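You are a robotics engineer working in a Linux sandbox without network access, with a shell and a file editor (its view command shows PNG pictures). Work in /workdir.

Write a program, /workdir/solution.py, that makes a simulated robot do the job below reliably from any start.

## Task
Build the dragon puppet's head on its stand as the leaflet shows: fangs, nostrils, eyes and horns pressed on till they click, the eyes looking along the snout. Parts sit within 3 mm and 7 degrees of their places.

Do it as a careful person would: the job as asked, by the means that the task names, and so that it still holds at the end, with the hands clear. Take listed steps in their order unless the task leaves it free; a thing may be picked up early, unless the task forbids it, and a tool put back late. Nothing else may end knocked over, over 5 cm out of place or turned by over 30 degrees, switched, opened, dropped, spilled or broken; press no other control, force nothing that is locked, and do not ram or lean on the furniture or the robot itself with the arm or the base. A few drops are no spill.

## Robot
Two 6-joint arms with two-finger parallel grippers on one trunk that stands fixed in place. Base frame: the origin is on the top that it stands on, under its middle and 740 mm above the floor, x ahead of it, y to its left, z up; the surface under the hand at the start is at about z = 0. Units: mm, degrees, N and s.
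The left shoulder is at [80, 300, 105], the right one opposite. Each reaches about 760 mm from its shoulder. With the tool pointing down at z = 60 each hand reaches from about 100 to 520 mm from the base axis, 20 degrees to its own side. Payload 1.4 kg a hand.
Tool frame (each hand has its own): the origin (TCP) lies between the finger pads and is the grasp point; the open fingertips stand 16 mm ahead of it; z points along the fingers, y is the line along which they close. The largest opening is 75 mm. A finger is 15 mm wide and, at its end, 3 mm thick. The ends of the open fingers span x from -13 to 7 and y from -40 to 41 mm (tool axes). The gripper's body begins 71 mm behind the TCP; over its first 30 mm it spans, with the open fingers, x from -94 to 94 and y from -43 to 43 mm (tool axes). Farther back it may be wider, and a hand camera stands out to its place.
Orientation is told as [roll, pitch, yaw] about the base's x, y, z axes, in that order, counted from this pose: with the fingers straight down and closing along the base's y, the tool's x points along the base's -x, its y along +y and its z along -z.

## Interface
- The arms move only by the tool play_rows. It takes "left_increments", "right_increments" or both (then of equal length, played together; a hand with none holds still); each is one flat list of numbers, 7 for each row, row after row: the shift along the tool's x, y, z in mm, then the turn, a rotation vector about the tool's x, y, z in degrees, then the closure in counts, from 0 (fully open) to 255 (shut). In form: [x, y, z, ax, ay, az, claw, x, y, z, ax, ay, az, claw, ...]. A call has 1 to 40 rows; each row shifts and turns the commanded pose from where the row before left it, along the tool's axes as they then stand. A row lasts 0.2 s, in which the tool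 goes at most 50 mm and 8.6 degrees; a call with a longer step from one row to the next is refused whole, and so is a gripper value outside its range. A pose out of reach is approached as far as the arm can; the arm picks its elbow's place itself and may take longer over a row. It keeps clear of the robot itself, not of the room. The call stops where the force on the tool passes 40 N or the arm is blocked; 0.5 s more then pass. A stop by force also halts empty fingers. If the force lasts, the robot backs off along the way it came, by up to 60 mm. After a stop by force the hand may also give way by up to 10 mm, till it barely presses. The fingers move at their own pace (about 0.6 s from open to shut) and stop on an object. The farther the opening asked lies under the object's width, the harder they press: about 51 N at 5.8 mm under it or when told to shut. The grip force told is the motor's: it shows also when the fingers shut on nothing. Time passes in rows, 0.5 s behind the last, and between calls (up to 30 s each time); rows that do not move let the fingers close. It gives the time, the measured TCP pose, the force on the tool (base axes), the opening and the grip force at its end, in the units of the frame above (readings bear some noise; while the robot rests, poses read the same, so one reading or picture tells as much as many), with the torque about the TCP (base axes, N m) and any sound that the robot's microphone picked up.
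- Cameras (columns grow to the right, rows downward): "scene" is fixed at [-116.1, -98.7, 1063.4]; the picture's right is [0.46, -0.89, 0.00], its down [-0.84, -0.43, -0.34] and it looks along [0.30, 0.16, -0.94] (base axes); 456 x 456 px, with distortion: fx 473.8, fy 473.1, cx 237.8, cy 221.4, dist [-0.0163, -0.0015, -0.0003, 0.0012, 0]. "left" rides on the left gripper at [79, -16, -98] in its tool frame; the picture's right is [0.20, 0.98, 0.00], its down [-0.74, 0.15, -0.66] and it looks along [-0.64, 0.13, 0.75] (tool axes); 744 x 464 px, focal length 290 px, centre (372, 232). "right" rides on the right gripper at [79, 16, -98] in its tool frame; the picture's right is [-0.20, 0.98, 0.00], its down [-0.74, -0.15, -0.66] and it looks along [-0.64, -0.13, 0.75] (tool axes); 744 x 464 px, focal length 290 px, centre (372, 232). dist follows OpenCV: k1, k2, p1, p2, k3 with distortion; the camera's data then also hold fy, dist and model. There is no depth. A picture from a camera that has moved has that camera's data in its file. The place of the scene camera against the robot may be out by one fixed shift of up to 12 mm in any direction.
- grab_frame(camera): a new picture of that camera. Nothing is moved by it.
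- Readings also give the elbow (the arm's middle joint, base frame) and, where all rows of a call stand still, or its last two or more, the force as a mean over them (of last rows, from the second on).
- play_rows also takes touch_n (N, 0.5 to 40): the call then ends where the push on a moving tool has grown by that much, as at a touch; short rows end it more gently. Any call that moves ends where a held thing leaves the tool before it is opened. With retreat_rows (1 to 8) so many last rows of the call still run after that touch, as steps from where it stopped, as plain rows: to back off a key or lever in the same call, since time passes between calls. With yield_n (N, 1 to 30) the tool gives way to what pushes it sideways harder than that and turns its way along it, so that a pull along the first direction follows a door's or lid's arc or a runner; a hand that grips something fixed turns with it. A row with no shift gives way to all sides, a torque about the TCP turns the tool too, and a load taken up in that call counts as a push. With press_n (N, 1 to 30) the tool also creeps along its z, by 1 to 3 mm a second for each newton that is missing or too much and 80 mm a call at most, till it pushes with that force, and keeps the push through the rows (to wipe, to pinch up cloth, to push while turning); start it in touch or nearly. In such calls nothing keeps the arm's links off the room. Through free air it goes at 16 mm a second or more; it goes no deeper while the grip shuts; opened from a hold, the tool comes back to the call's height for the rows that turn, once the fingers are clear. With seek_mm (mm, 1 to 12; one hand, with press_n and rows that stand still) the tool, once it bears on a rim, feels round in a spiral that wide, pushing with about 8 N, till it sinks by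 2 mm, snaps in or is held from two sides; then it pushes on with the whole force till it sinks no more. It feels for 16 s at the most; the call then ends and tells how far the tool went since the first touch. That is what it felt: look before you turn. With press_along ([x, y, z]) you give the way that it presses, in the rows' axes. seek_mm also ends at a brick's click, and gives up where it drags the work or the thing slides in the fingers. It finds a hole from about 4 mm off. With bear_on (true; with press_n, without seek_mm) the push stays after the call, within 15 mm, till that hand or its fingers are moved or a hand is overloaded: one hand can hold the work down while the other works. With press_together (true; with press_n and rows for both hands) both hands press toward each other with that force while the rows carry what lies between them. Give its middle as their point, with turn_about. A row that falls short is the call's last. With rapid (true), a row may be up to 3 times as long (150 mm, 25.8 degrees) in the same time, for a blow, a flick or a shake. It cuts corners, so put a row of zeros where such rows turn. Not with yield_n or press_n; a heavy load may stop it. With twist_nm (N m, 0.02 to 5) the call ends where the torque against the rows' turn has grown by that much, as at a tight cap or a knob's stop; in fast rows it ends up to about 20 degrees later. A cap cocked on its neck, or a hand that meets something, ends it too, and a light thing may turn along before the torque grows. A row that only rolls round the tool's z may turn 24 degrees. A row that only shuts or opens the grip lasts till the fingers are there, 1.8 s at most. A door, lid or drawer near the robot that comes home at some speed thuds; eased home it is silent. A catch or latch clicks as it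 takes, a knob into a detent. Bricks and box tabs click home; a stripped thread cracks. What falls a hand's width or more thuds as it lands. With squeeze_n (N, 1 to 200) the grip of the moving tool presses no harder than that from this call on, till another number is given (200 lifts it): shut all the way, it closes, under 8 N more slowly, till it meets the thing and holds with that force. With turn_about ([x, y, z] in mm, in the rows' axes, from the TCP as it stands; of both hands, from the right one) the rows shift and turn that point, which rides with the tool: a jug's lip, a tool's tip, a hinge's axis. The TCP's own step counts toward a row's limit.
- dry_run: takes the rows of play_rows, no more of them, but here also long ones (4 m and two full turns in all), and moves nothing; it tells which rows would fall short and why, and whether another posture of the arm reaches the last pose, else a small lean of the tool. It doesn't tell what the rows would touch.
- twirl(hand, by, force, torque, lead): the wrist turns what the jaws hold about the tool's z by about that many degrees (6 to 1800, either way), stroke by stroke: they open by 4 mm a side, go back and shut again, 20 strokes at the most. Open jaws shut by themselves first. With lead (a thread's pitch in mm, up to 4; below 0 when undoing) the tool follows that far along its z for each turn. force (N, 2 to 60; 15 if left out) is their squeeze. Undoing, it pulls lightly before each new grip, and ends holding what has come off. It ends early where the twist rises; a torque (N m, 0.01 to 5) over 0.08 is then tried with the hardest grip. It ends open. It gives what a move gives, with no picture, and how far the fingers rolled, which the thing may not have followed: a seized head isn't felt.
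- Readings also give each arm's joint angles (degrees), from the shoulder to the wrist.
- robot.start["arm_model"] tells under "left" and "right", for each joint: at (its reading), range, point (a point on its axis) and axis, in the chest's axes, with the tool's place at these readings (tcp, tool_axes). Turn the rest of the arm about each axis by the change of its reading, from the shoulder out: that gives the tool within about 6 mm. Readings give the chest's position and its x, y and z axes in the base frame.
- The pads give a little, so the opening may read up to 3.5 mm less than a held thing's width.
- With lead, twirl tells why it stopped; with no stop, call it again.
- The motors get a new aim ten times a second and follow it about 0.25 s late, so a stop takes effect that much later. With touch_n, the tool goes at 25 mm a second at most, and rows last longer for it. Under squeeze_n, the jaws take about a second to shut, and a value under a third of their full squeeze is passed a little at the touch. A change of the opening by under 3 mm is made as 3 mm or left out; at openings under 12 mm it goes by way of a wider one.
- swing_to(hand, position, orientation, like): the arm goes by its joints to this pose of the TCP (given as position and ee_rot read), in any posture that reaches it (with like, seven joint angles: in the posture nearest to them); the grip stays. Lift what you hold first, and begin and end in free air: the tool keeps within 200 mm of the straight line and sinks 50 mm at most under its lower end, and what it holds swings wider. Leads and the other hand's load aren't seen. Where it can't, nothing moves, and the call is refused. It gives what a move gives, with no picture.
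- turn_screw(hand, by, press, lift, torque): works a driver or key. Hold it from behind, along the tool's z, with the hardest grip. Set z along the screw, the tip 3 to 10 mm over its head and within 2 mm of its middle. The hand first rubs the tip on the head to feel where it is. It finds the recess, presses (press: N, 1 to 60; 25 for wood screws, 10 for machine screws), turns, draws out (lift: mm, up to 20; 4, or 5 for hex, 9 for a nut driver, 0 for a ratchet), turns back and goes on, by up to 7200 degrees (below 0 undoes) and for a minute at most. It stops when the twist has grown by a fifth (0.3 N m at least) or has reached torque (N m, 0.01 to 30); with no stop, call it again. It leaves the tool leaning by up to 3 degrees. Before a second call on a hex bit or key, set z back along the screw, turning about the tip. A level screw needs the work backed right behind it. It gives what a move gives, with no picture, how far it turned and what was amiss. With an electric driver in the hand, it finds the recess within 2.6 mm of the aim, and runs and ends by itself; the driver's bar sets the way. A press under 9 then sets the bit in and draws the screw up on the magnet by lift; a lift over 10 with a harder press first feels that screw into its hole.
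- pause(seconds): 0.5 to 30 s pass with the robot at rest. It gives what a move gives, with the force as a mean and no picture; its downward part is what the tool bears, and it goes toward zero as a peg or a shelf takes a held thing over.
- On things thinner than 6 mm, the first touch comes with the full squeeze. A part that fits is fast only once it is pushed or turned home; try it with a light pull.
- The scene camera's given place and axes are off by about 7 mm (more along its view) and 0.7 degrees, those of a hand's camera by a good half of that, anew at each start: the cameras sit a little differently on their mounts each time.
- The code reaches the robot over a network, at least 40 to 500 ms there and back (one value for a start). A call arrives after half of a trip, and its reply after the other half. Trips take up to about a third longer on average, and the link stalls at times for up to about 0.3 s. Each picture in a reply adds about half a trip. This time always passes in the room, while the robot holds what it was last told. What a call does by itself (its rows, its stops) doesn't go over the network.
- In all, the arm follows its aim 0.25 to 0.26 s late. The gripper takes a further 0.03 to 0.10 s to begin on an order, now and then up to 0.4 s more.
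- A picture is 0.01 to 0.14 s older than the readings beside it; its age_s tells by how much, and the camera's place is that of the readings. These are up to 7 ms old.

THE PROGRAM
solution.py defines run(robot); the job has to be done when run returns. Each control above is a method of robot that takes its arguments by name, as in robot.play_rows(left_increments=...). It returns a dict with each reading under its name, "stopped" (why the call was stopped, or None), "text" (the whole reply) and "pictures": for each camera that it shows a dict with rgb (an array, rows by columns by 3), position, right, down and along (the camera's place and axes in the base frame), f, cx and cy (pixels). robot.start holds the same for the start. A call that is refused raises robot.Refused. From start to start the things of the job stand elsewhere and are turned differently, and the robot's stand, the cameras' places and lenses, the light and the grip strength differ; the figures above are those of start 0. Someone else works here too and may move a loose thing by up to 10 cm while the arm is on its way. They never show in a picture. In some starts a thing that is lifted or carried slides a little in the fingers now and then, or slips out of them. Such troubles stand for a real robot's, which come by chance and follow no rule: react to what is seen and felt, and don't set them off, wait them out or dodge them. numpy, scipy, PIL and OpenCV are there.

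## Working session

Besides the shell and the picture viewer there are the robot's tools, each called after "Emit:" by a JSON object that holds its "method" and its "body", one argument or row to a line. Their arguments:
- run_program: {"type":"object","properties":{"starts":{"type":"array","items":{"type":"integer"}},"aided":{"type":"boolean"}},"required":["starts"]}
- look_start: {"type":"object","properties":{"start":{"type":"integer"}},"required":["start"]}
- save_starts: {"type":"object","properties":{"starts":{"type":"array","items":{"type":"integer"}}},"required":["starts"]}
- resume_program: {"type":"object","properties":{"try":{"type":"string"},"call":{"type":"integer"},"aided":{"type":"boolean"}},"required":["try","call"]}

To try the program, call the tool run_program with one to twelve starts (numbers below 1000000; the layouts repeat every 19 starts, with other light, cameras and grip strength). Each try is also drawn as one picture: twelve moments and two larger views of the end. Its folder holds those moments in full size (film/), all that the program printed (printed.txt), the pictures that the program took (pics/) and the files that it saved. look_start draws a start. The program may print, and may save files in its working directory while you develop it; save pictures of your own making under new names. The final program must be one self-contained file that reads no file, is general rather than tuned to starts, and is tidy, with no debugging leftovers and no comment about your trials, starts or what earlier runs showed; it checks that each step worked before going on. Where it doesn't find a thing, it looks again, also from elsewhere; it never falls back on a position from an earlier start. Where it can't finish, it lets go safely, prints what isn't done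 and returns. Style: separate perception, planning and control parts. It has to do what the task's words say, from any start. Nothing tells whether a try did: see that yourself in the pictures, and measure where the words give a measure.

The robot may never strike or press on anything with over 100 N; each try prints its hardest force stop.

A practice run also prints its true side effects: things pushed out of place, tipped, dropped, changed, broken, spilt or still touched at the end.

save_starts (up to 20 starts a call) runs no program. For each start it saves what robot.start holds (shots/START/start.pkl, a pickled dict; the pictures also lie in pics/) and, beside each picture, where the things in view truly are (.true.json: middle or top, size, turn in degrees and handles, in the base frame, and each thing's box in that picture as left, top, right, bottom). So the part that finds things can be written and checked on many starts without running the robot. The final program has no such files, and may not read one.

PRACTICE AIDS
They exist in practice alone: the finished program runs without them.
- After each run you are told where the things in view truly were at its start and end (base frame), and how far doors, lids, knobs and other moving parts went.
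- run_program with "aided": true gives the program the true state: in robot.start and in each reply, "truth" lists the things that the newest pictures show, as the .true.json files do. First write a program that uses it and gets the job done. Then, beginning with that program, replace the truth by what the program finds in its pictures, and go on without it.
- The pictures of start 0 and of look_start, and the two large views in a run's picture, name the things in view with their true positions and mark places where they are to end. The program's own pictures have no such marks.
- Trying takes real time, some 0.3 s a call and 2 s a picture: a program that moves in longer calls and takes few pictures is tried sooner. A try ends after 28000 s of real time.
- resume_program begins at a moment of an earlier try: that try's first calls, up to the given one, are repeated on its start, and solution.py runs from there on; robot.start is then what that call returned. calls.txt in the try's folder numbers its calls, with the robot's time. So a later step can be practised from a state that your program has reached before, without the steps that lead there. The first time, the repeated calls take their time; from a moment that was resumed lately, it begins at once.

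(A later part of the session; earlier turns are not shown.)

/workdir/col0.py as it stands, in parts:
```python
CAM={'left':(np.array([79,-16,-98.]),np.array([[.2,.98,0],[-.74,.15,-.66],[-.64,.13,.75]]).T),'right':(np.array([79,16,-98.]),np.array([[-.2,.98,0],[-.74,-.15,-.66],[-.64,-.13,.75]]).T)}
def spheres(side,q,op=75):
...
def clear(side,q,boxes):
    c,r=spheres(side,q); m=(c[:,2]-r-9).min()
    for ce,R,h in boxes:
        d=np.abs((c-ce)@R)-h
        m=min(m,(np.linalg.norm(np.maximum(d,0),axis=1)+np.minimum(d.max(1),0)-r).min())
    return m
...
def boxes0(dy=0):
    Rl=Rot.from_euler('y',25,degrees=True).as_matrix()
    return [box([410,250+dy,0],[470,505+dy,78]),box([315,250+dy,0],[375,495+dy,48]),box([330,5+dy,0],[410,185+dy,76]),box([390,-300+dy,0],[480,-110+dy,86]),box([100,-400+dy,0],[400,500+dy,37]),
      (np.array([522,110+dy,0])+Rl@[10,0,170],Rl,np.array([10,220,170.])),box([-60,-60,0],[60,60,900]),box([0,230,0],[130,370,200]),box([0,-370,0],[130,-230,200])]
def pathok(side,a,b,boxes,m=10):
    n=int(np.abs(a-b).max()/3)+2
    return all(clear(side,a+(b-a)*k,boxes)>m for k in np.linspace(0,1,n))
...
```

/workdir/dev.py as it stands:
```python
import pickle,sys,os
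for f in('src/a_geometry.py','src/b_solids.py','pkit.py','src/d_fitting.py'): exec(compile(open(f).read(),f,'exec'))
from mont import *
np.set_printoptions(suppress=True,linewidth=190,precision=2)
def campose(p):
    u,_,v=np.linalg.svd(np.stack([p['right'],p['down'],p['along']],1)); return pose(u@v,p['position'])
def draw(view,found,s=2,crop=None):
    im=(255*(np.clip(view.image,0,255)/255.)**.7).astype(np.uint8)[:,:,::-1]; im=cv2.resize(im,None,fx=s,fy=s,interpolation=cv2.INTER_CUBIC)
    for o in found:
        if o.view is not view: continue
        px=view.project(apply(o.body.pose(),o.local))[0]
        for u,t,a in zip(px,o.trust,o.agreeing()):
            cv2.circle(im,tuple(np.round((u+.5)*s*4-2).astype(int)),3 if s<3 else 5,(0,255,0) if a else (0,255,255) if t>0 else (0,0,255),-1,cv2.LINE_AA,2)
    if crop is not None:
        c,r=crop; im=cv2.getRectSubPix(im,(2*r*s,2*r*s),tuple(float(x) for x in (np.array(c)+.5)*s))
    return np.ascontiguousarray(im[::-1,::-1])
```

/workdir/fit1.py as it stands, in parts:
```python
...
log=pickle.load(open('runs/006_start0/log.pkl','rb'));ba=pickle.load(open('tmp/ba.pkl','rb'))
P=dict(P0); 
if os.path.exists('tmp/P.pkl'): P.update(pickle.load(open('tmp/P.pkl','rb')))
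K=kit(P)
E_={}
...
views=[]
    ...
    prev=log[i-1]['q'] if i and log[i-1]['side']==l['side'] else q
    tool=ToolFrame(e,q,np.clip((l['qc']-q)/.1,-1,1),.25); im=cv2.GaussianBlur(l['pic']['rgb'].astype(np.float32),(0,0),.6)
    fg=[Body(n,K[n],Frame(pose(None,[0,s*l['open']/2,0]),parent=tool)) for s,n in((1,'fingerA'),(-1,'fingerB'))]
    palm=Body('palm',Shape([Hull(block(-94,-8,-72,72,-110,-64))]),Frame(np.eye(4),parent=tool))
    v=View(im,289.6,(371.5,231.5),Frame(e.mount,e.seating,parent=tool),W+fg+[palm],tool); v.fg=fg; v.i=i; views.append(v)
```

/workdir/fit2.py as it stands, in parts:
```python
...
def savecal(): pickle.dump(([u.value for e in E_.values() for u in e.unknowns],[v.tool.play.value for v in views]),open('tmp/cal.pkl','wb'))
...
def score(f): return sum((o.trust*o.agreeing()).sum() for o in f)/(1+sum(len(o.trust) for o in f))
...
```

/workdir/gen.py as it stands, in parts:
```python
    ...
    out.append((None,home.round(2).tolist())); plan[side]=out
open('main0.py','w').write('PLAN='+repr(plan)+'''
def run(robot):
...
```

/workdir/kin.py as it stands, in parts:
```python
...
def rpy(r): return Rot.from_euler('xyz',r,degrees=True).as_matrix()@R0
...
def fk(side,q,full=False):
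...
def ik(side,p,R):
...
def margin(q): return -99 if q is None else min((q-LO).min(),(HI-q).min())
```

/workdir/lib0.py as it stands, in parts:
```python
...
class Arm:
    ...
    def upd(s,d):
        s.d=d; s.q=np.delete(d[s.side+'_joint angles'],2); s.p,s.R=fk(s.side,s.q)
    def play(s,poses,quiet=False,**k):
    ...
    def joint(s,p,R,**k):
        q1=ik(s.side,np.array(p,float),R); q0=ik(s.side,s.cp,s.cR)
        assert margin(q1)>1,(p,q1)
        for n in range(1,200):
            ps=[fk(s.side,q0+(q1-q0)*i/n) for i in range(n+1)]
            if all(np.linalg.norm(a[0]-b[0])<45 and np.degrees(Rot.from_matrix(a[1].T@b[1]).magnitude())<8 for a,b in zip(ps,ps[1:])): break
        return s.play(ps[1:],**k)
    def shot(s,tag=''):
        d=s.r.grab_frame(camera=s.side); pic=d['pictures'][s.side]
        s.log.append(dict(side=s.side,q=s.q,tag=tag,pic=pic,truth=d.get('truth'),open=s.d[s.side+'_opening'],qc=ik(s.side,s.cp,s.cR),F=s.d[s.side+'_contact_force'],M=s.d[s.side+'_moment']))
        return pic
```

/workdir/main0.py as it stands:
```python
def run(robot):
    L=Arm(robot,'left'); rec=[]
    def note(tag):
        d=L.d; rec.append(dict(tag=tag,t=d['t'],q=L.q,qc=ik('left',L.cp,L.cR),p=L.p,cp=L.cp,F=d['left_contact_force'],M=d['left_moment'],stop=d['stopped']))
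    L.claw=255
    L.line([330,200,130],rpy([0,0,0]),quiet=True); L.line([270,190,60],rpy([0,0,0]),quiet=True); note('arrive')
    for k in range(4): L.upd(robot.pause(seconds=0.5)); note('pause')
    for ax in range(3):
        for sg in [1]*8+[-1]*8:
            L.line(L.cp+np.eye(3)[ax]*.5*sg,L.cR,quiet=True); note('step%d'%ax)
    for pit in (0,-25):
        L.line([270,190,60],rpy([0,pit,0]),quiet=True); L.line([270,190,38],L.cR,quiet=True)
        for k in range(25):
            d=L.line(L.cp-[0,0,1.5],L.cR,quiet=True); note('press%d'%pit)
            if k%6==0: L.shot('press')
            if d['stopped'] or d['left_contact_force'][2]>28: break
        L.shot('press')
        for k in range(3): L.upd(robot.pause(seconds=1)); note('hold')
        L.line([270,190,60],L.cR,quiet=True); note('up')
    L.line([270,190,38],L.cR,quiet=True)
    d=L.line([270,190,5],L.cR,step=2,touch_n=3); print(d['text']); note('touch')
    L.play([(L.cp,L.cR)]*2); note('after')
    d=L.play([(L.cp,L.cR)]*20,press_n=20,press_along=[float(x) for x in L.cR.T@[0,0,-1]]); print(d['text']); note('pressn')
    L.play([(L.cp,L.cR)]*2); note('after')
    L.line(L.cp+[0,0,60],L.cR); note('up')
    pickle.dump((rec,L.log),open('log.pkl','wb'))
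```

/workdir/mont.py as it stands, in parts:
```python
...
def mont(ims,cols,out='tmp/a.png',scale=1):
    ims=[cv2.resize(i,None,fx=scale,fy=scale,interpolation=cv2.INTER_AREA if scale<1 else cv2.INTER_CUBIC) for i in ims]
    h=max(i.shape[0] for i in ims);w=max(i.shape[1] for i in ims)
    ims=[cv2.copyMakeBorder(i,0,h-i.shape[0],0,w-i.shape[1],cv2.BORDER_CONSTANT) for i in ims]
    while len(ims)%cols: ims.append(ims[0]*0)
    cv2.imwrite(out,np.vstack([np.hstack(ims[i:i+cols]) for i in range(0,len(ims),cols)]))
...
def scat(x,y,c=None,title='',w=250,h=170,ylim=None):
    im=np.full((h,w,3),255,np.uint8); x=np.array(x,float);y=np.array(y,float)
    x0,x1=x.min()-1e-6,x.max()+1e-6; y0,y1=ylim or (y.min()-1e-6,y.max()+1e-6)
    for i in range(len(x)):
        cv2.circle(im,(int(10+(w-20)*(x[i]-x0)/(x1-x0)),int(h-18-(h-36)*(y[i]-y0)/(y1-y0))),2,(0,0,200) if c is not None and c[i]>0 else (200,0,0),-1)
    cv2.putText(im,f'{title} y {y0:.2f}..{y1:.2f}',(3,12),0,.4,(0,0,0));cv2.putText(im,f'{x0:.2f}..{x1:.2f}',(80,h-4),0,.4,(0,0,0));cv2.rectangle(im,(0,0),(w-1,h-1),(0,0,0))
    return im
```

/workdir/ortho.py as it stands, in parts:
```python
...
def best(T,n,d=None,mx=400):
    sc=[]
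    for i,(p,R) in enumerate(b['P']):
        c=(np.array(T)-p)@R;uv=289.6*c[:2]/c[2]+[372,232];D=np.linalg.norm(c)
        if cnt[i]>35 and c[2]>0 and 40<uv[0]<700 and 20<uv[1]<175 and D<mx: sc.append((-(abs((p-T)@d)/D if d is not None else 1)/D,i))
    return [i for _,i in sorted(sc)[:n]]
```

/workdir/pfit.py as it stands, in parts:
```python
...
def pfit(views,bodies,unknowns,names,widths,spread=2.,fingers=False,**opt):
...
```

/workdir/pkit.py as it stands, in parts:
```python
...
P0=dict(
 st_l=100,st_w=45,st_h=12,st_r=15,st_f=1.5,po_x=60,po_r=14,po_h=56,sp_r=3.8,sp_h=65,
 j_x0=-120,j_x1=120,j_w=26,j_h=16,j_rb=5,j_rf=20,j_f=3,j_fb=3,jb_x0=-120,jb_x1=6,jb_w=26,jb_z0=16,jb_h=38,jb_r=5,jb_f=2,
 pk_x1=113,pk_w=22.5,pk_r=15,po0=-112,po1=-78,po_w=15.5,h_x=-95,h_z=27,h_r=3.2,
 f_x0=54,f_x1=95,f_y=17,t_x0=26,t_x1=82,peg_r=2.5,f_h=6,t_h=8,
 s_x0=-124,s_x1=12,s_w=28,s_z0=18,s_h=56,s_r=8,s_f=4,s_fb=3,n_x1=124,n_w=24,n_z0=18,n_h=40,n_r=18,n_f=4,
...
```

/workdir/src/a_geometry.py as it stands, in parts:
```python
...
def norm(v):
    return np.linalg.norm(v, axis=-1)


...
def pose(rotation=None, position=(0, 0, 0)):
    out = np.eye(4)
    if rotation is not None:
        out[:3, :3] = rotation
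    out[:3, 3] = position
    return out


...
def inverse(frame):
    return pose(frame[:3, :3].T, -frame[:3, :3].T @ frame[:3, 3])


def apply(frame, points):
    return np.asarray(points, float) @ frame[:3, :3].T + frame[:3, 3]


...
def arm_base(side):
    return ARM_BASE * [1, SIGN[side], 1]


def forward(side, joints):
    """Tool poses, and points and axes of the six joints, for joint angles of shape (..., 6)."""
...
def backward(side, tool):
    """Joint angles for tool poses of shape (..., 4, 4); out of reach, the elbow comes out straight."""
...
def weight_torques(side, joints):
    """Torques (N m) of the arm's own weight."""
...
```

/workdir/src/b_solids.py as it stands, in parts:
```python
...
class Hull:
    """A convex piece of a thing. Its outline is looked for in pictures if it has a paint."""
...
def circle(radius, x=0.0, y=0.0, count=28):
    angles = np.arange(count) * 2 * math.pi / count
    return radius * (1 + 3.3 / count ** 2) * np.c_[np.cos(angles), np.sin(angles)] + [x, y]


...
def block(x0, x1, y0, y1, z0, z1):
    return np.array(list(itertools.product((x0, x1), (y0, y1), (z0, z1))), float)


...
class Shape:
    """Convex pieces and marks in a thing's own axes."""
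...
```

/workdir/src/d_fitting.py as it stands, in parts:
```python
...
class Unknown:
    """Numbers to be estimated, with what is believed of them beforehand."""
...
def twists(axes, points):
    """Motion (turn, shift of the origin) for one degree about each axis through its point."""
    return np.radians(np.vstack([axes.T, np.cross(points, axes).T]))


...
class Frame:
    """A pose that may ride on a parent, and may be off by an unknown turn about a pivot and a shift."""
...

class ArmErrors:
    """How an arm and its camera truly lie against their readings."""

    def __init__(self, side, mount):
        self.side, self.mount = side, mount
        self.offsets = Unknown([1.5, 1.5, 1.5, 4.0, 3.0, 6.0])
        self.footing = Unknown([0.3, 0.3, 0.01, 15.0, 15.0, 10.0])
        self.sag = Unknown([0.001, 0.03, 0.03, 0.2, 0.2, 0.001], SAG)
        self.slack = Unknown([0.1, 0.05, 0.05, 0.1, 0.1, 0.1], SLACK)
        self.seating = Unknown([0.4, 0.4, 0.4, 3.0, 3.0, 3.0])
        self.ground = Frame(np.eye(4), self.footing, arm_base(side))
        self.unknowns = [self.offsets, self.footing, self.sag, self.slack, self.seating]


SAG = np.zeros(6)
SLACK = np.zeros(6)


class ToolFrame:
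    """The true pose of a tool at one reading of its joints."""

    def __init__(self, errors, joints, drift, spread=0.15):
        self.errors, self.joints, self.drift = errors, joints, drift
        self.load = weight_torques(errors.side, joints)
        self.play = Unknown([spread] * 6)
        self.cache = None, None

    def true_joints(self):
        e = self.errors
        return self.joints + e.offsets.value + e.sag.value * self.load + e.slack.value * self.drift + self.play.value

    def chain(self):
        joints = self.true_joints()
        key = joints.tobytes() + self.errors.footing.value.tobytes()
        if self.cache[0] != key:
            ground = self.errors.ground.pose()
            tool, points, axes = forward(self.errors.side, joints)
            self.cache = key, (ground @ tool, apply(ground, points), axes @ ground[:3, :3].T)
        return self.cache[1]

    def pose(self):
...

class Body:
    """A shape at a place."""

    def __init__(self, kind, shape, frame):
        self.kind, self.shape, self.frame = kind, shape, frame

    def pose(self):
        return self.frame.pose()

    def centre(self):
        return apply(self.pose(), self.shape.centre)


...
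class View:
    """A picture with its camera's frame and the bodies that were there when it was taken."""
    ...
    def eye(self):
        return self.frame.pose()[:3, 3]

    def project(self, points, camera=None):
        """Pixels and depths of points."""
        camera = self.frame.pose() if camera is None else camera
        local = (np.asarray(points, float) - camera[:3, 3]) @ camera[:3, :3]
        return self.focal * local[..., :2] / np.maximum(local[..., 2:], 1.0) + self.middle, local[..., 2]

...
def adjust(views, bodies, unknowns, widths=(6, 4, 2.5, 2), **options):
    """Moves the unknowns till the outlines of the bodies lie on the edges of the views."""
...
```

View /workdir/tmp/a.png

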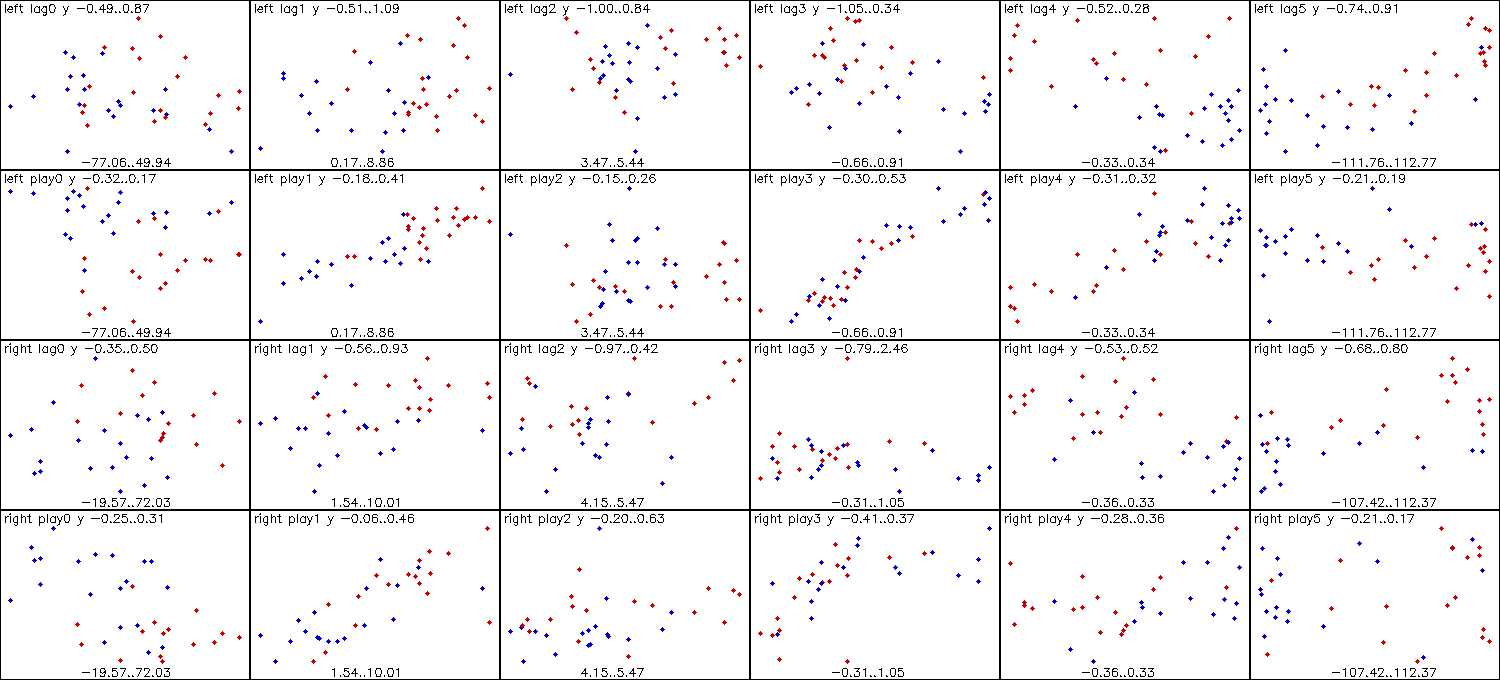

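```bash
cd /workdir && cat > gen2.py <<'E'
exec(open('kin.py').read());exec(open('col0.py').read())
rng=np.random.default_rng(1);B=boxes0()
def apart(ql,qr):
    a,ra=spheres('left',ql);b,rb=spheres('right',qr)
    return (np.linalg.norm(a[:,None]-b,axis=2)-ra[:,None]-rb).min()
def rnd():
    return Rot.from_euler('z',rng.uniform(-180,180),degrees=True).as_matrix()@rpy([rng.normal()*25,rng.uniform(-80,20),0])
hl=ik('left',np.array([380,300,220.]),rpy([0,-25,0]));hr=ik('right',np.array([380,-300,220.]),rpy([0,-25,0]))
want=[((0,1,0),(-10,40,-10),110),((0,-1,0),(-10,-40,-10),110),((-1,0,0.1),(-20,0,-15),130),((1,0,0.5),(0,0,-10),130),((0,1,0),(-10,0,-90),230),((0,-1,0),(-10,0,-90),230),((-1,0,0),(-40,0,-90),220),((0,0,1),(-20,0,-40),170),((1,.3,0),(0,0,-90),240),((0,.8,.6),(-10,0,-10),120),((-.6,-.7,.4),(-10,0,-10),120)]
out=[];cl,cr=hl,hr
for d,c,D in want:
    d=np.array(d,float);d/=np.linalg.norm(d);best=None
    for it in range(60000):
        Rl=rnd(); pl=np.array([rng.uniform(230,400),rng.uniform(-120,120),rng.uniform(130,260)])
        w=Rl@d
        if w[2]<0.0 or w[1]>.2: continue
        ql=ik('left',pl,Rl)
        if margin(ql)<5 or ql[2]<35 or clear('left',ql,B)<25: continue
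        T=pl+Rl@np.array(c,float)
        for k in range(12):
            cc,C=CAM['right']; r=C@np.array([rng.uniform(-.4,.4),rng.uniform(-.45,-.3),1]); r/=np.linalg.norm(r)
            Rr=Rot.from_rotvec(w*rng.uniform(-3.2,3.2)).as_matrix()@Rot.align_vectors([-w],[r])[0].as_matrix()
            pr=T+w*D-Rr@cc; qr=ik('right',pr,Rr)
            if margin(qr)>5 and qr[2]>35 and clear('right',qr,B)>25 and apart(ql,qr)>25 and pathok('left',hl,ql,B) and pathok('right',hr,qr,B) and all(apart(ql,hr+(qr-hr)*s)>22 for s in np.linspace(0,1,25)): best=ql,qr;break
        if best: break
    print(d,it); 
    if best: out.append((best[0].round(2).tolist(),best[1].round(2).tolist()))
open('main0.py','w').write('PLAN='+repr(out)+'''
def run(robot):
    L,R=Arm(robot,'left'),Arm(robot,'right'); rec=[]
    def home():
        R.joint([380,-300,220],rpy([0,-25,0]),quiet=True); L.joint([380,300,220],rpy([0,-25,0]),quiet=True)
    home()
    for ql,qr in PLAN:
        L.joint(*fk('left',np.array(ql)),quiet=True); R.joint(*fk('right',np.array(qr)),quiet=True)
        for c in(0,200):
            L.claw=c; L.play([(L.cp,L.cR)]*3,quiet=True); R.upd(L.d); R.shot('grip'); R.log[-1]['d']={k:v for k,v in L.d.items() if k!='pictures'}
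        L.claw=0; home()
    d=robot.swing_to(hand='left',position=[380,300,225],orientation=[0,-25,0]); print(d['text'],list(d))
    pickle.dump(R.log,open('log.pkl','wb'))
''')
E
time python3 gen2.py && cat kin.py lib0.py main0.py > solution.py
```

```text
[0. 1. 0.] 1703
[ 0. -1.  0.] 20
[-0.99503719  0.          0.09950372] 8
[0.89442719 0.         0.4472136 ] 37733
[0. 1. 0.] 703
[ 0. -1.  0.] 4
[-1.  0.  0.] 0
[0. 0. 1.] 31975
[0.95782629 0.28734789 0.        ] 19862
[0.  0.8 0.6] 678
[-0.59702231 -0.69652603  0.39801488] 3477
real	0m6.348s
user	0m6.415s
sys	0m0.034s
```

Emit:
{"method": "run_program", "body": {
  "starts": [0]
}}

```text
start 0: the program ran to its end; ended at 198 s after 91 calls; force stops 0; side effects: none; picture: runs/008_start0/film.png
truly, at the start (base frame, mm): lower jaw middle [345.0, 372.0, 28.0], turned -90.0 degrees; red tongue middle [198.0, 429.0, 14.0], turned -120.0 degrees; dragon skull middle [440.0, 379.0, 44.0], turned -90.0 degrees; yellow locking pin middle [328.0, -61.0, 15.0], turned -108.0 degrees; orange snout crest middle [410.0, -145.0, 31.0], turned -90.0 degrees; red neck frill middle [465.0, -195.0, 48.0], turned -90.0 degrees; purple ear middle [410.0, -220.0, 36.0], turned -90.0 degrees; purple ear middle [410.0, -270.0, 36.0], turned -90.0 degrees; white fang middle [298.0, 338.0, 15.0], turned -34.0 degrees; white fang middle [217.0, 43.0, 15.0], turned 46.0 degrees; white fang middle [208.0, 295.0, 15.0], turned -4.0 degrees; lime nostril middle [151.0, -183.0, 6.0], turned 71.0 degrees; round eye middle [358.0, -363.0, 13.0], turned 84.0 degrees; yellow horn middle [295.0, -100.0, 15.0], turned 65.0 degrees; lime nostril middle [328.0, -162.0, 15.0], turned 37.0 degrees; round eye middle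 [338.0, -268.0, 22.0], turned -21.0 degrees
truly, at the end (base frame, mm): lower jaw middle [345.0, 372.0, 28.0], turned -90.0 degrees; red tongue middle [198.0, 429.0, 14.0], turned -120.0 degrees; dragon skull middle [440.0, 379.0, 44.0], turned -90.0 degrees; yellow locking pin middle [328.0, -61.0, 15.0], turned -108.0 degrees; orange snout crest middle [410.0, -145.0, 31.0], turned -90.0 degrees; red neck frill middle [465.0, -195.0, 48.0], turned -90.0 degrees; purple ear middle [410.0, -220.0, 36.0], turned -90.0 degrees; purple ear middle [410.0, -270.0, 36.0], turned -90.0 degrees; white fang middle [298.0, 338.0, 15.0], turned -34.0 degrees; white fang middle [217.0, 43.0, 15.0], turned 46.0 degrees; white fang middle [208.0, 295.0, 15.0], turned -4.0 degrees; lime nostril middle [151.0, -183.0, 6.0], turned 71.0 degrees; round eye middle [358.0, -363.0, 13.0], turned 84.0 degrees; yellow horn middle [295.0, -100.0, 15.0], turned 65.0 degrees; lime nostril middle [328.0, -162.0, 15.0], turned 37.0 degrees; round eye middle [338.0, -268.0, 22.0], turned -21.0 degrees
t: 198.2
left_position: [379.7, 299.7, 225.0]
left_ee_rot: [-0.1, -25.2, 0.0]
left_contact_force: [-2.1, -0.4, -2.3]
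left_moment: [0.02, -0.02, 0.0]
left_opening: 74.9
left_gripper_force: 0.2
left_joint angles: [0.0, 0.5, 0.0, 81.8, 72.5, 89.9, 0.0]
left_elbow: [82.1, 300.0, 368.9]
right_position: [379.7, -298.0, 218.0]
right_ee_rot: [0.1, -24.7, 0.0]
right_contact_force: [-0.2, 0.2, -0.5]
right_moment: [0.01, -0.03, 0.0]
right_opening: 75.1
right_gripper_force: 0.0
right_joint angles: [0.3, 0.4, 0.0, 83.5, 71.3, 90.1, 0.3]
right_elbow: [82.1, -299.9, 369.0]
chest position: [-0.1, -0.1, 104.9]
chest axes: [[1.0, 0.0, 0.0], [0.0, 1.0, 0.0], [0.0, 0.0, 1.0]] ['stopped', 'text', 't', 'left_position', 'left_ee_rot', 'left_contact_force', 'left_moment', 'left_opening', 'left_gripper_force', 'left_joint angles', 'left_elbow', 'right_position', 'right_ee_rot', 'right_contact_force', 'right_moment', 'right_opening', 'right_gripper_force', 'right_joint angles', 'right_elbow', 'chest position', 'chest axes', 'pictures']
```

```bash
cd /workdir && cat > fit3.py <<'E'
exec(open('fit2.py').read())
log8=pickle.load(open('runs/008_start0/log.pkl','rb'))
def readpose(d,side): return pose(Rotation.from_euler('xyz',d[side+'_ee_rot'],degrees=True).as_matrix()@TOOL_DOWN,d[side+'_position'])
V8=[]
for i,l in enumerate(log8):
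    e=E_['right']; q=backward('right',campose(l['pic'])@inverse(e.mount)); tool=ToolFrame(e,q,np.zeros(6),.15)
    fg=[Body(n,K[n],Frame(pose(None,[0,s*l['open']/2,0]),parent=tool)) for s,n in((1,'fingerA'),(-1,'fingerB'))]
    v=View(cv2.GaussianBlur(l['pic']['rgb'].astype(np.float32),(0,0),.6),289.6,(371.5,231.5),Frame(e.mount,e.seating,parent=tool),W+fg,tool); v.i=i; v.fg=fg
    v.lt=ToolFrame(E_['left'],backward('left',readpose(l['d'],'left')),np.zeros(6),.15); v.op=l['d']['left_opening']; V8.append(v)
adjust(V8,W,[v.tool.play for v in V8],(5,3,2))
def orth(v,ax,val,ur,vr,s,step=10):
    us=np.arange(ur[0],ur[1],np.sign(ur[1]-ur[0])/s);vs=np.arange(vr[0],vr[1],np.sign(vr[1]-vr[0])/s)
    U,V=np.meshgrid(us,vs);Q=np.zeros(U.shape+(3,));Q[...,ax[0]]=U;Q[...,ax[1]]=V;Q[...,ax[2]]=val
    uv=v.project(apply(v.lt.pose(),Q))[0].astype(np.float32)
    im=cv2.remap(log8[v.i]['pic']['rgb'][:,:,::-1],uv[...,0],uv[...,1],cv2.INTER_CUBIC); im=(255*(im/255.)**.55).astype(np.uint8)
    for u in range(int(min(ur))//step*step+step,int(max(ur)),step):
        x=int(round(abs(u-ur[0])*s)); cv2.putText(im,str(u),(x-12,10),0,.35,(0,0,255))
        for w in range(int(min(vr))//step*step+step,int(max(vr)),step): cv2.circle(im,(x,int(round(abs(w-vr[0])*s))),1,(0,255,255),-1)
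    for w in range(int(min(vr))//step*step+step,int(max(vr)),step): cv2.putText(im,str(w),(0,int(abs(w-vr[0])*s)+4),0,.35,(0,0,255))
    cv2.putText(im,str(v.i),(im.shape[1]-25,im.shape[0]-5),0,.45,(0,255,255)); return im
E
cat > v.py <<'E'
exec(open('fit3.py').read())
for v in V8[::2]: print(v.i,v.op,V8[v.i+1].op,apply(inverse(v.lt.pose()),v.eye()))
ims=[orth(V8[0],(0,2,1),38,(-80,30),(-85,25),4.5),orth(V8[2],(0,2,1),-38,(-80,30),(-85,25),4.5),orth(V8[5],(1,2,0),-8,(-55,55),(-85,25),4.5),orth(V8[7],(1,2,0),0,(-55,55),(-85,25),4.5),orth(V8[19],(0,2,1),8,(-80,30),(-85,25),4.5),orth(V8[21],(0,2,1),-8,(-80,30),(-85,25),4.5)]
ims+=[orth(V8[9],(0,2,1),0,(-140,140),(-240,40),1.77,20),orth(V8[11],(0,2,1),0,(-140,140),(-240,40),1.77,20),orth(V8[12],(1,2,0),-44,(-140,140),(-240,40),1.77,20)]
mont(ims,3)
E
python3 v.py
```

```text
0 75.1 16.4 [-31.09 159.99 -17.19]
2 74.5 16.7 [  -4.35 -157.88   -3.28]
4 75.1 16.4 [-157.91  -17.14    0.89]
6 74.9 16.6 [107.78  12.75  51.9 ]
8 75.1 16.6 [-30.93 241.28 -96.12]
10 74.9 16.0 [  -8.36 -242.91  -94.26]
12 74.9 15.8 [-255.09  -27.61  -81.74]
14 75.1 16.6 [-16.46   2.01 134.67]
16 75.1 15.8 [228.01  90.06 -71.16]
18 75.1 16.7 [-13.36 116.05  63.49]
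20 75.1 16.4 [ -87.94 -100.55   24.15]
```

View /workdir/tmp/a.png

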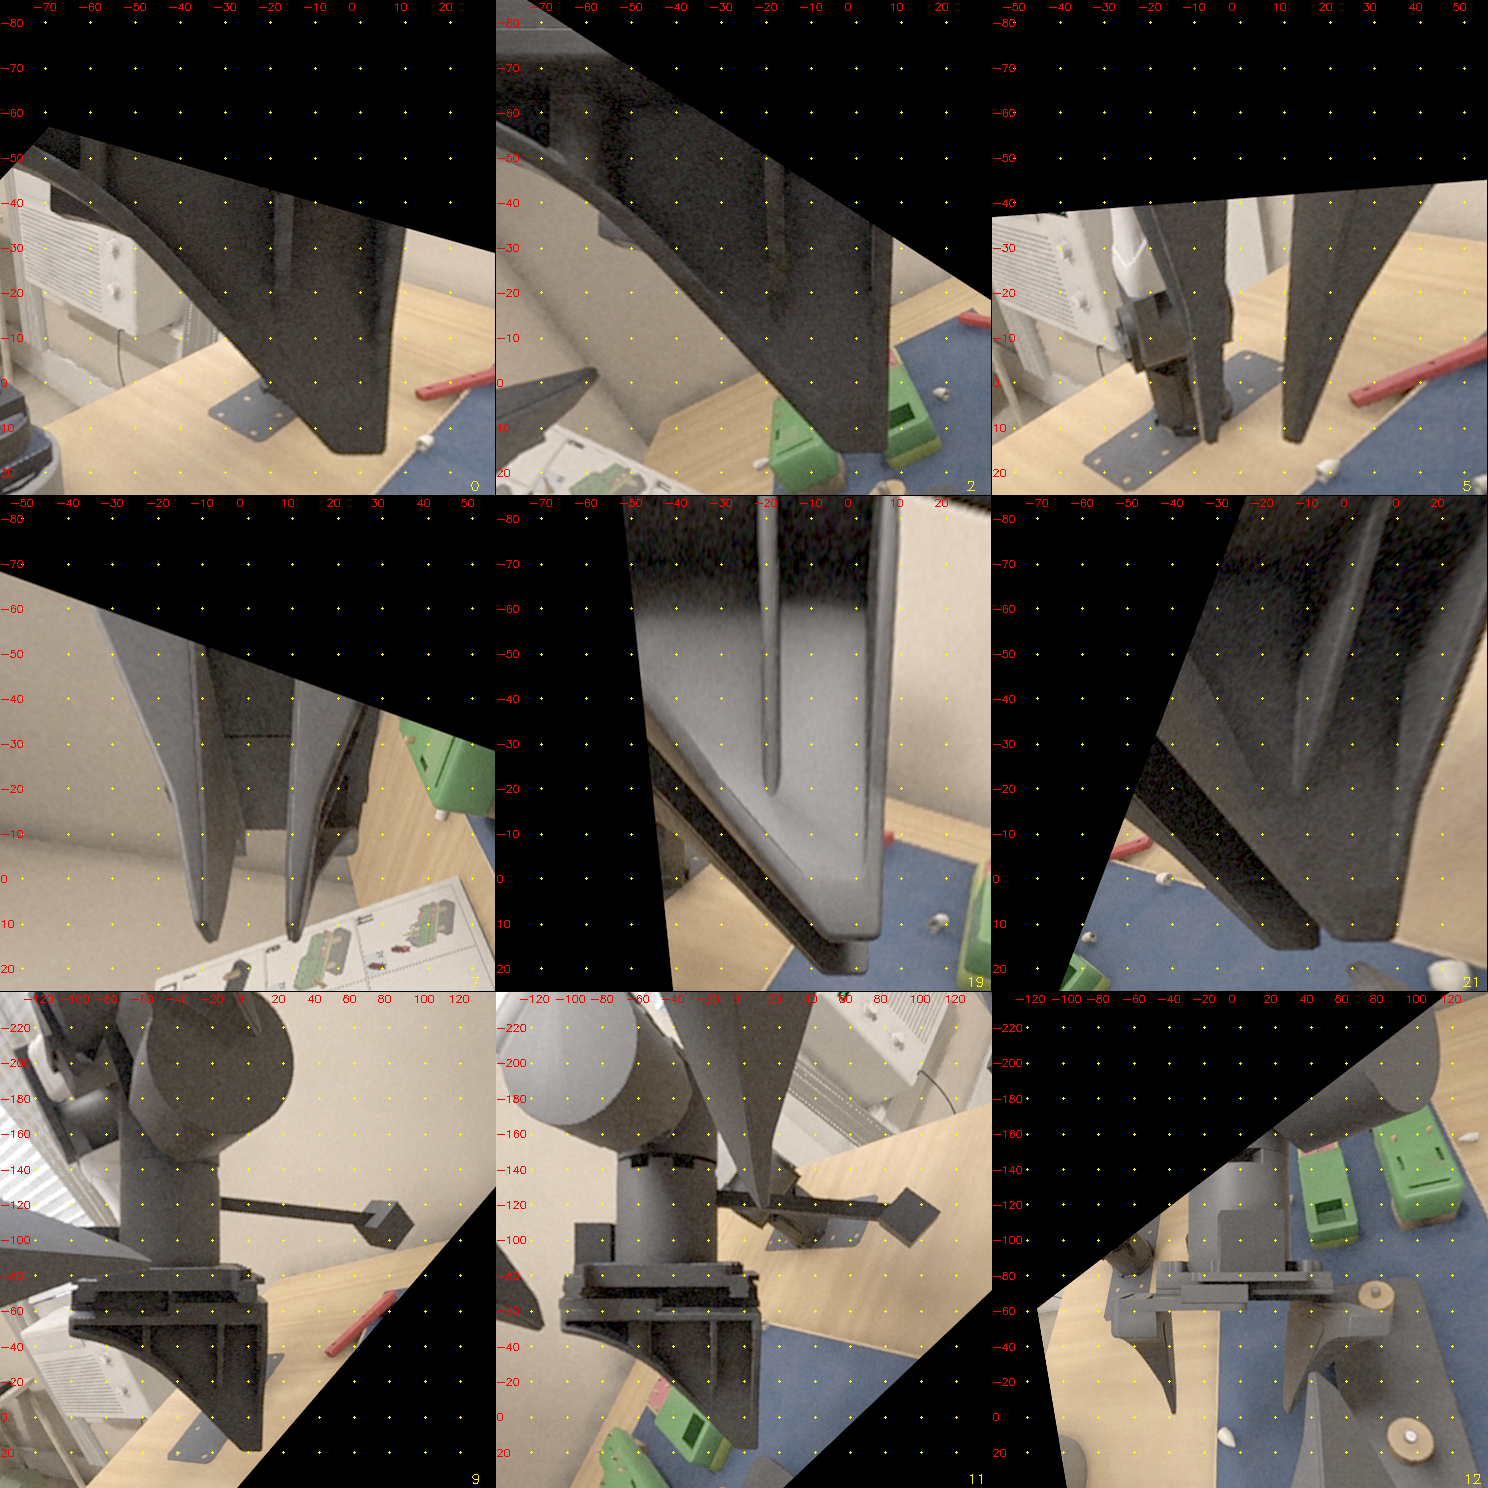

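```bash
cd /workdir && python3 - <<'E'
import re
s=open('pkit.py').read()
s=re.sub(r" g0a=-6.*?g_z=16\)"," g0a=-5.5,g0b=6.5,g0t=2.5,g0i=0,g1a=-37,g1b=7,g1t=9.5,g1i=0,g_z=15.5)",s,flags=re.S)
s=re.sub(r"            secs=.*?\n.*?\n","""            K[n]=Shape([Hull(np.vstack([block(p.g0a,p.g0b,s*p.g0i,s*p.g0t,p.g_z,p.g_z),block(p.g1a,p.g1b,s*p.g1i,s*p.g1t,-18,-18)]),'black'),
              Hull(np.vstack([block(-38,9,-s*1,s*11,-16,-16),block(-62,9,-s*1,s*22,-41,-41)])),Hull(block(-94,9,-s*1,s*28,-41,-71))])
""",s,count=1)
open('pkit.py','w').write(s)
s=open('src/d_fitting.py').read()
a=s.index('class ArmErrors'); b=s.index('class Body')
s=s[:a]+'''class ArmErrors:
    """How an arm and its camera truly lie against their readings."""

    def __init__(self, side, mount):
        self.side, self.mount = side, mount
        self.offsets = Unknown([1.5, 1.5, 1.5, 4.0, 3.0, 6.0])
        self.footing = Unknown([0.3, 0.3, 0.01, 15.0, 15.0, 10.0])
        self.sag = Unknown([0.001, 0.015, 0.02, 0.08, 0.08, 0.001], [0, 0.03, 0.03, 0.1, 0.1, 0])
        self.slack = Unknown([0.05, 0.03, 0.001, 0.07, 0.07, 0.05], [0.12, 0.05, 0, 0.17, 0.13, 0.05])
        self.seating = Unknown([0.4, 0.4, 0.4, 3.0, 3.0, 3.0])
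        self.ground = Frame(np.eye(4), self.footing, arm_base(side))
        self.unknowns = [self.offsets, self.footing, self.sag, self.slack, self.seating]

    def loading(self, joints, headings=0.0):
        """Each joint's load, and to which side of its backlash (-1 to 1) the load or its last move has put it."""
        load = weight_torques(self.side, joints)
        return load, np.tanh(load / 0.25 - headings * np.array([3.0, 1.0, 0.0, 0.2, 0.2, 2.0]))

    def bend(self, load, lean):
        return self.offsets.value + self.sag.value * load + self.slack.value * lean

    def chain(self, true_joints):
        ground = self.ground.pose()
        tool, points, axes = forward(self.side, true_joints)
        return ground @ tool, apply(ground, points), axes @ ground[:3, :3].T

    def chain_at(self, joints):
        """Tool poses and joint places for readings of the joints."""
        return self.chain(joints + self.bend(*self.loading(joints)))

    def joints_for(self, tools):
        """The readings at which the tool truly has these poses."""
        true_joints = backward(self.side, inverse(self.ground.pose()) @ tools)
        return true_joints - self.bend(*self.loading(true_joints - self.offsets.value))


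class ToolFrame:
    """The true pose of a tool at one reading of its joints."""

    def __init__(self, errors, joints, headings, spread=0.12):
        self.errors, self.joints = errors, joints
        self.load, self.lean = errors.loading(joints, headings)
        self.play = Unknown([spread] * 6)
        self.cache = None, None

    def chain(self):
        joints = self.joints + self.errors.bend(self.load, self.lean) + self.play.value
        key = joints.tobytes() + self.errors.footing.value.tobytes()
        if self.cache[0] != key:
            self.cache = key, self.errors.chain(joints)
        return self.cache[1]

    def pose(self):
        return self.chain()[0]

    def rates(self):
        _, points, axes = self.chain()
        e, joint = self.errors, twists(axes, points)
        return e.ground.rates() + [(e.offsets, joint), (e.sag, joint * self.load),
                                   (e.slack, joint * self.lean), (self.play, joint)]


'''+s[b:]
open('src/d_fitting.py','w').write(s)
s=open('fit1.py').read()
s=s.replace("np.clip((l['qc']-q)/.1,-1,1)","hd").replace("    tool=ToolFrame","    hd=np.sign(q-prev) if l['tag']!='fing' else views[-1].hd\n    tool=ToolFrame").replace("v.i=i;","v.i=i; v.hd=hd;").replace("block(-94,-8,-72,72,-110,-64)","block(-94,8,-45,45,-110,-64)")
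s=s.replace("P.update(pickle.load(open('tmp/P.pkl','rb')))","P.update({k:v for k,v in pickle.load(open('tmp/P.pkl','rb')).items() if k in P0 and (k[0]!='g' or os.path.exists('tmp/g.ok'))})")
open('fit1.py','w').write(s)
E
cat > t4.py <<'E'
exec(open('fit3.py').read());exec(open('pfit.py').read())
for v in V8:
    v.fg=v.fg+[Body(n,K[n],Frame(pose(None,[0,s*v.op/2,0]),parent=v.lt)) for s,n in((1,'fingerA'),(-1,'fingerB'))]; v.bodies=W+v.fg
AV=views+V8
for e in E_.values(): e.sag.value=e.sag.expected.copy(); e.slack.value=e.slack.expected.copy(); e.sag.weight/=9; e.slack.weight/=9
U=[u for e in E_.values() for u in e.unknowns]; PL=[v.tool.play for v in AV]+[v.lt.play for v in V8]
BU=[b.frame.error for b in W if b.frame.error]
f=adjust(AV,W,U+BU+PL,(6,4,3))
names=[n for n in P0 if n.startswith('g')]
f,sd=pfit(AV,W,U+BU+PL,names,(8,6,4,3,2.5,2),fingers=True)
for e in E_.values(): print(*[u.value for u in e.unknowns])
print(' '.join(f'{n}={P[n]:.1f}'+('?' if sd[n]>.3 else '') for n in names))
pl=np.array([v.tool.play.value for v in views]);print(pl.std(0))
pickle.dump(P,open('tmp/P.pkl','wb')); savecal(); open('tmp/g.ok','w')
def cr(v,c): return draw(v,f,3,(v.project(c)[0],55))
ims=[cr(v,apply(v.tool.pose(),[0,s*log[v.i]['open']/2,0])) for v in views if log[v.i]['tag']=='fing' and log[v.i]['open']>30 for s in(1,-1)][:10]
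ims+=[cr(v,apply(v.tool.pose(),[0,0,0])) for v in views if log[v.i]['tag']=='fing' and log[v.i]['open']<30]
ims+=[cr(V8[i],apply(V8[i].lt.pose(),[0,0,0])) for i in(1,3,5,7,19,21)]
mont(ims,5)
E
time python3 t4.py 2>&1 | tail
```

```text
score 0.633 rms 0.335
[-0.29  0.01  0.67  3.22 -0.72  3.96] [-0.36 -1.05  0.   16.69  2.35 -4.75] [ 0.    0.05 -0.    0.34  0.11  0.  ] [0.13 0.05 0.   0.15 0.21 0.03] [-0.17 -0.06  0.02 -4.79  2.44 -0.98]
[-0.31  0.18 -0.9   4.8  -0.53 -6.75] [-0.32 -0.42 -0.   16.89  3.94 -8.15] [ 0.    0.02  0.07 -0.17  0.25 -0.  ] [ 0.16  0.05 -0.    0.29  0.15  0.03] [-0.26  0.26 -0.04 -1.62 -1.14 -0.43]
g0a=-5.5 g0b=6.1 g0t=2.7 g0i=-0.1 g1a=-34.1 g1b=6.1 g1t=8.3 g1i=0.7 g_z=13.8
[0.16 0.15 0.19 0.19 0.11 0.18]
real	0m29.849s
user	0m33.488s
sys	0m0.507s
```

View /workdir/tmp/a.png

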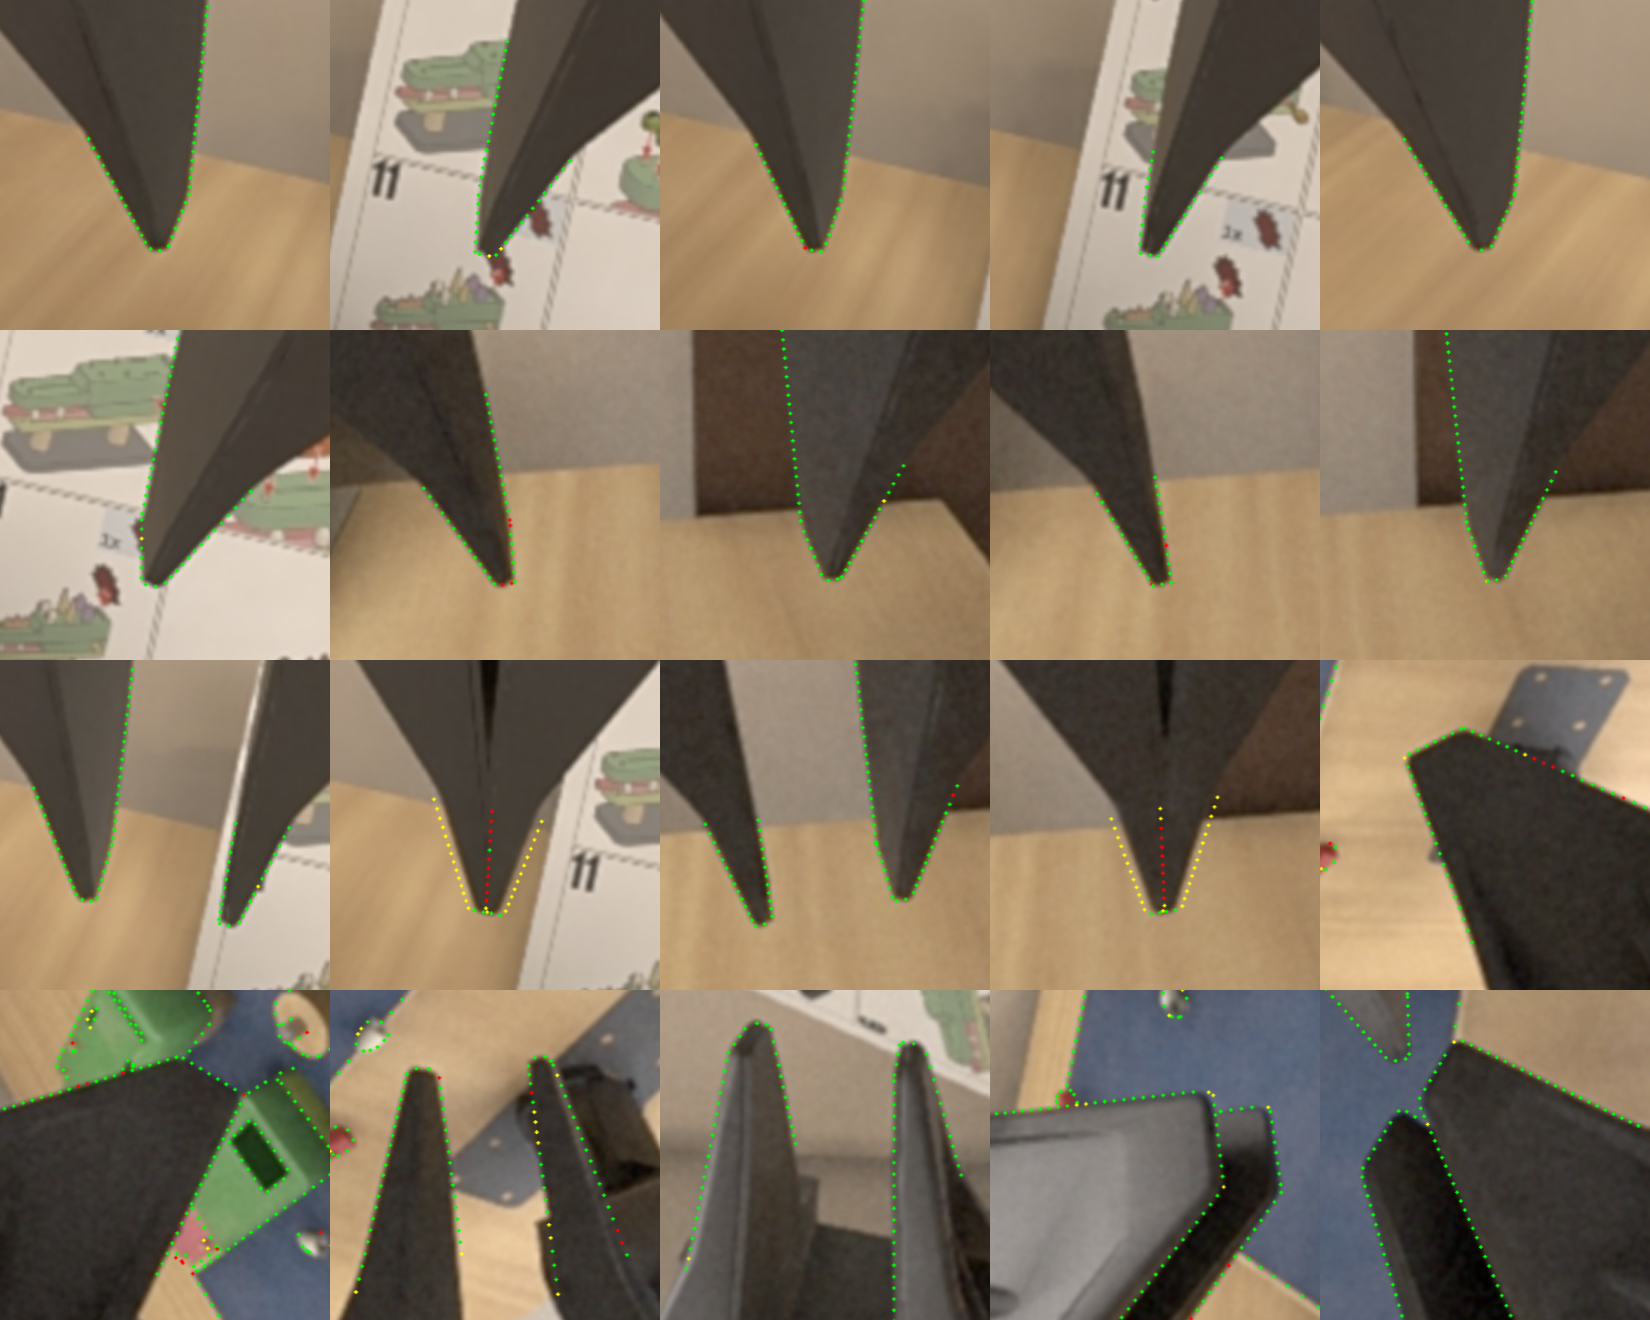

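```bash
cd /workdir && cat > v.py <<'E'
exec(open('fit2.py').read())
ims=[]
for side in SIDES:
    vs=[v for v in views if log[v.i]['side']==side and log[v.i]['tag']!='fing']
    q=np.array([v.tool.joints for v in vs]); ld=np.array([v.tool.load for v in vs]);pl=np.array([v.tool.play.value for v in vs])
    print(np.median(np.abs(pl),0)*1.48,[v.i for v in vs if np.abs(v.tool.play.value).max()>.35])
    e=E_[side]; err=np.array([v.tool.pose()[:3,3]-e.chain(v.tool.joints+e.bend(v.tool.load,v.tool.lean))[0][:3,3] for v in vs]); print('tcp',np.median(np.abs(err),0)*1.48)
    for j in range(6): ims.append(scat(ld[:,j] if j in(1,2,3,4) else q[:,j],pl[:,j],[v.hd[j] for v in vs],f'{side} play{j}',ylim=(-.4,.4)))
    for j in range(6): ims.append(scat(q[:,j],pl[:,j],[v.hd[j] for v in vs],f'{side} play{j} q',ylim=(-.4,.4)))
mont(ims,6)
rec,lg=pickle.load(open('runs/007_start0/log.pkl','rb')); e=E_['left']
for r in rec:
    if r['tag'] in('press0',): print(round(e.chain_at(r['q'])[0][2,3],1),round(r['p'][2]-r['cp'][2],1),r['F'][2],end=' | ')
for l in lg:
    q=backward('left',campose(l['pic'])@inverse(e.mount)); tool=ToolFrame(e,q,np.zeros(6),.3)
    v=View(cv2.GaussianBlur(l['pic']['rgb'].astype(np.float32),(0,0),.6),289.6,(371.5,231.5),Frame(e.mount,e.seating,parent=tool),W,tool)
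    f=adjust([v],W,[tool.play],(8,5,3,2)); print('\n',l['F'],apply(tool.pose(),[[-5.5,0,13.8],[6,0,13.8]])[:,2],tool.play.value,round(score(f),2),end='')
E
python3 v.py 2>&1 | tail -80
```

```text
[0.18 0.29 0.23 0.29 0.12 0.31] [0, 4, 7, 13, 15, 23, 25, 32, 34, 36, 37, 39]
tcp [1.48 1.55 0.58]
[0.12 0.11 0.17 0.14 0.12 0.17] [74, 79]
tcp [0.85 0.93 0.5 ]
38.0 2.4 1.4 | 35.6 1.5 1.2 | 34.2 1.7 1.2 | 32.2 1.1 0.6 | 31.3 1.7 0.7 | 29.6 1.5 0.2 | 27.9 1.3 0.2 | 26.9 1.9 0.5 | 25.4 1.8 0.5 | 23.8 1.6 0.7 | 23.7 3.1 2.2 | 23.2 4.1 2.8 | 23.2 5.6 5.0 | 22.9 6.8 5.8 | 22.8 8.2 7.0 | 22.8 9.7 7.5 | 22.8 11.2 10.3 | 22.8 12.7 9.6 | 22.7 14.1 13.6 | 22.4 15.3 13.3 | 22.4 16.8 15.8 | 22.3 18.2 16.7 | 22.3 19.7 15.3 | 22.3 21.2 18.0 | 22.0 22.4 18.4 | 
 [0.4, -0.4, 1.4] [24.06 24.65] [-0.18 -0.23  0.11  0.32  0.08 -0.17] 0.49
 [-0.7, 0.0, 0.2] [14.7 15.3] [-0.09 -0.2   0.13  0.25  0.06 -0.16] 0.52
 [1.3, 0.7, 5.0] [10.36 10.96] [-0.18 -0.25  0.06  0.45  0.07 -0.21] 0.52
 [0.3, -0.1, 13.6] [10.33 10.93] [-0.18 -0.32 -0.04  0.64  0.09 -0.21] 0.52
 [2.3, -0.1, 18.4] [10.3 10.9] [-0.2  -0.38 -0.1   0.74  0.09 -0.21] 0.52
 [2.3, -0.1, 18.4] [10.31 10.9 ] [-0.2  -0.37 -0.1   0.74  0.09 -0.21] 0.52
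 [0.1, -0.2, 0.8] [20.81 16.52] [-0.2  -0.1  -0.06  0.33 -0.05 -0.21] 0.53
 [-1.4, 0.5, 4.1] [14.8  10.51] [-0.22 -0.06 -0.11  0.34 -0.04 -0.21] 0.5
 [-2.4, 0.9, 14.5] [14.78 10.48] [-0.24 -0.06 -0.22  0.44 -0.03 -0.23] 0.51
 [-6.3, 2.9, 22.9] [14.86 10.46] [ 0.01 -0.67 -0.38  0.72  0.04 -0.17] 0.51
 [-7.5, 3.2, 28.1] [14.87 10.45] [-0.17 -0.79 -0.48  0.82  0.02 -0.25] 0.51
```

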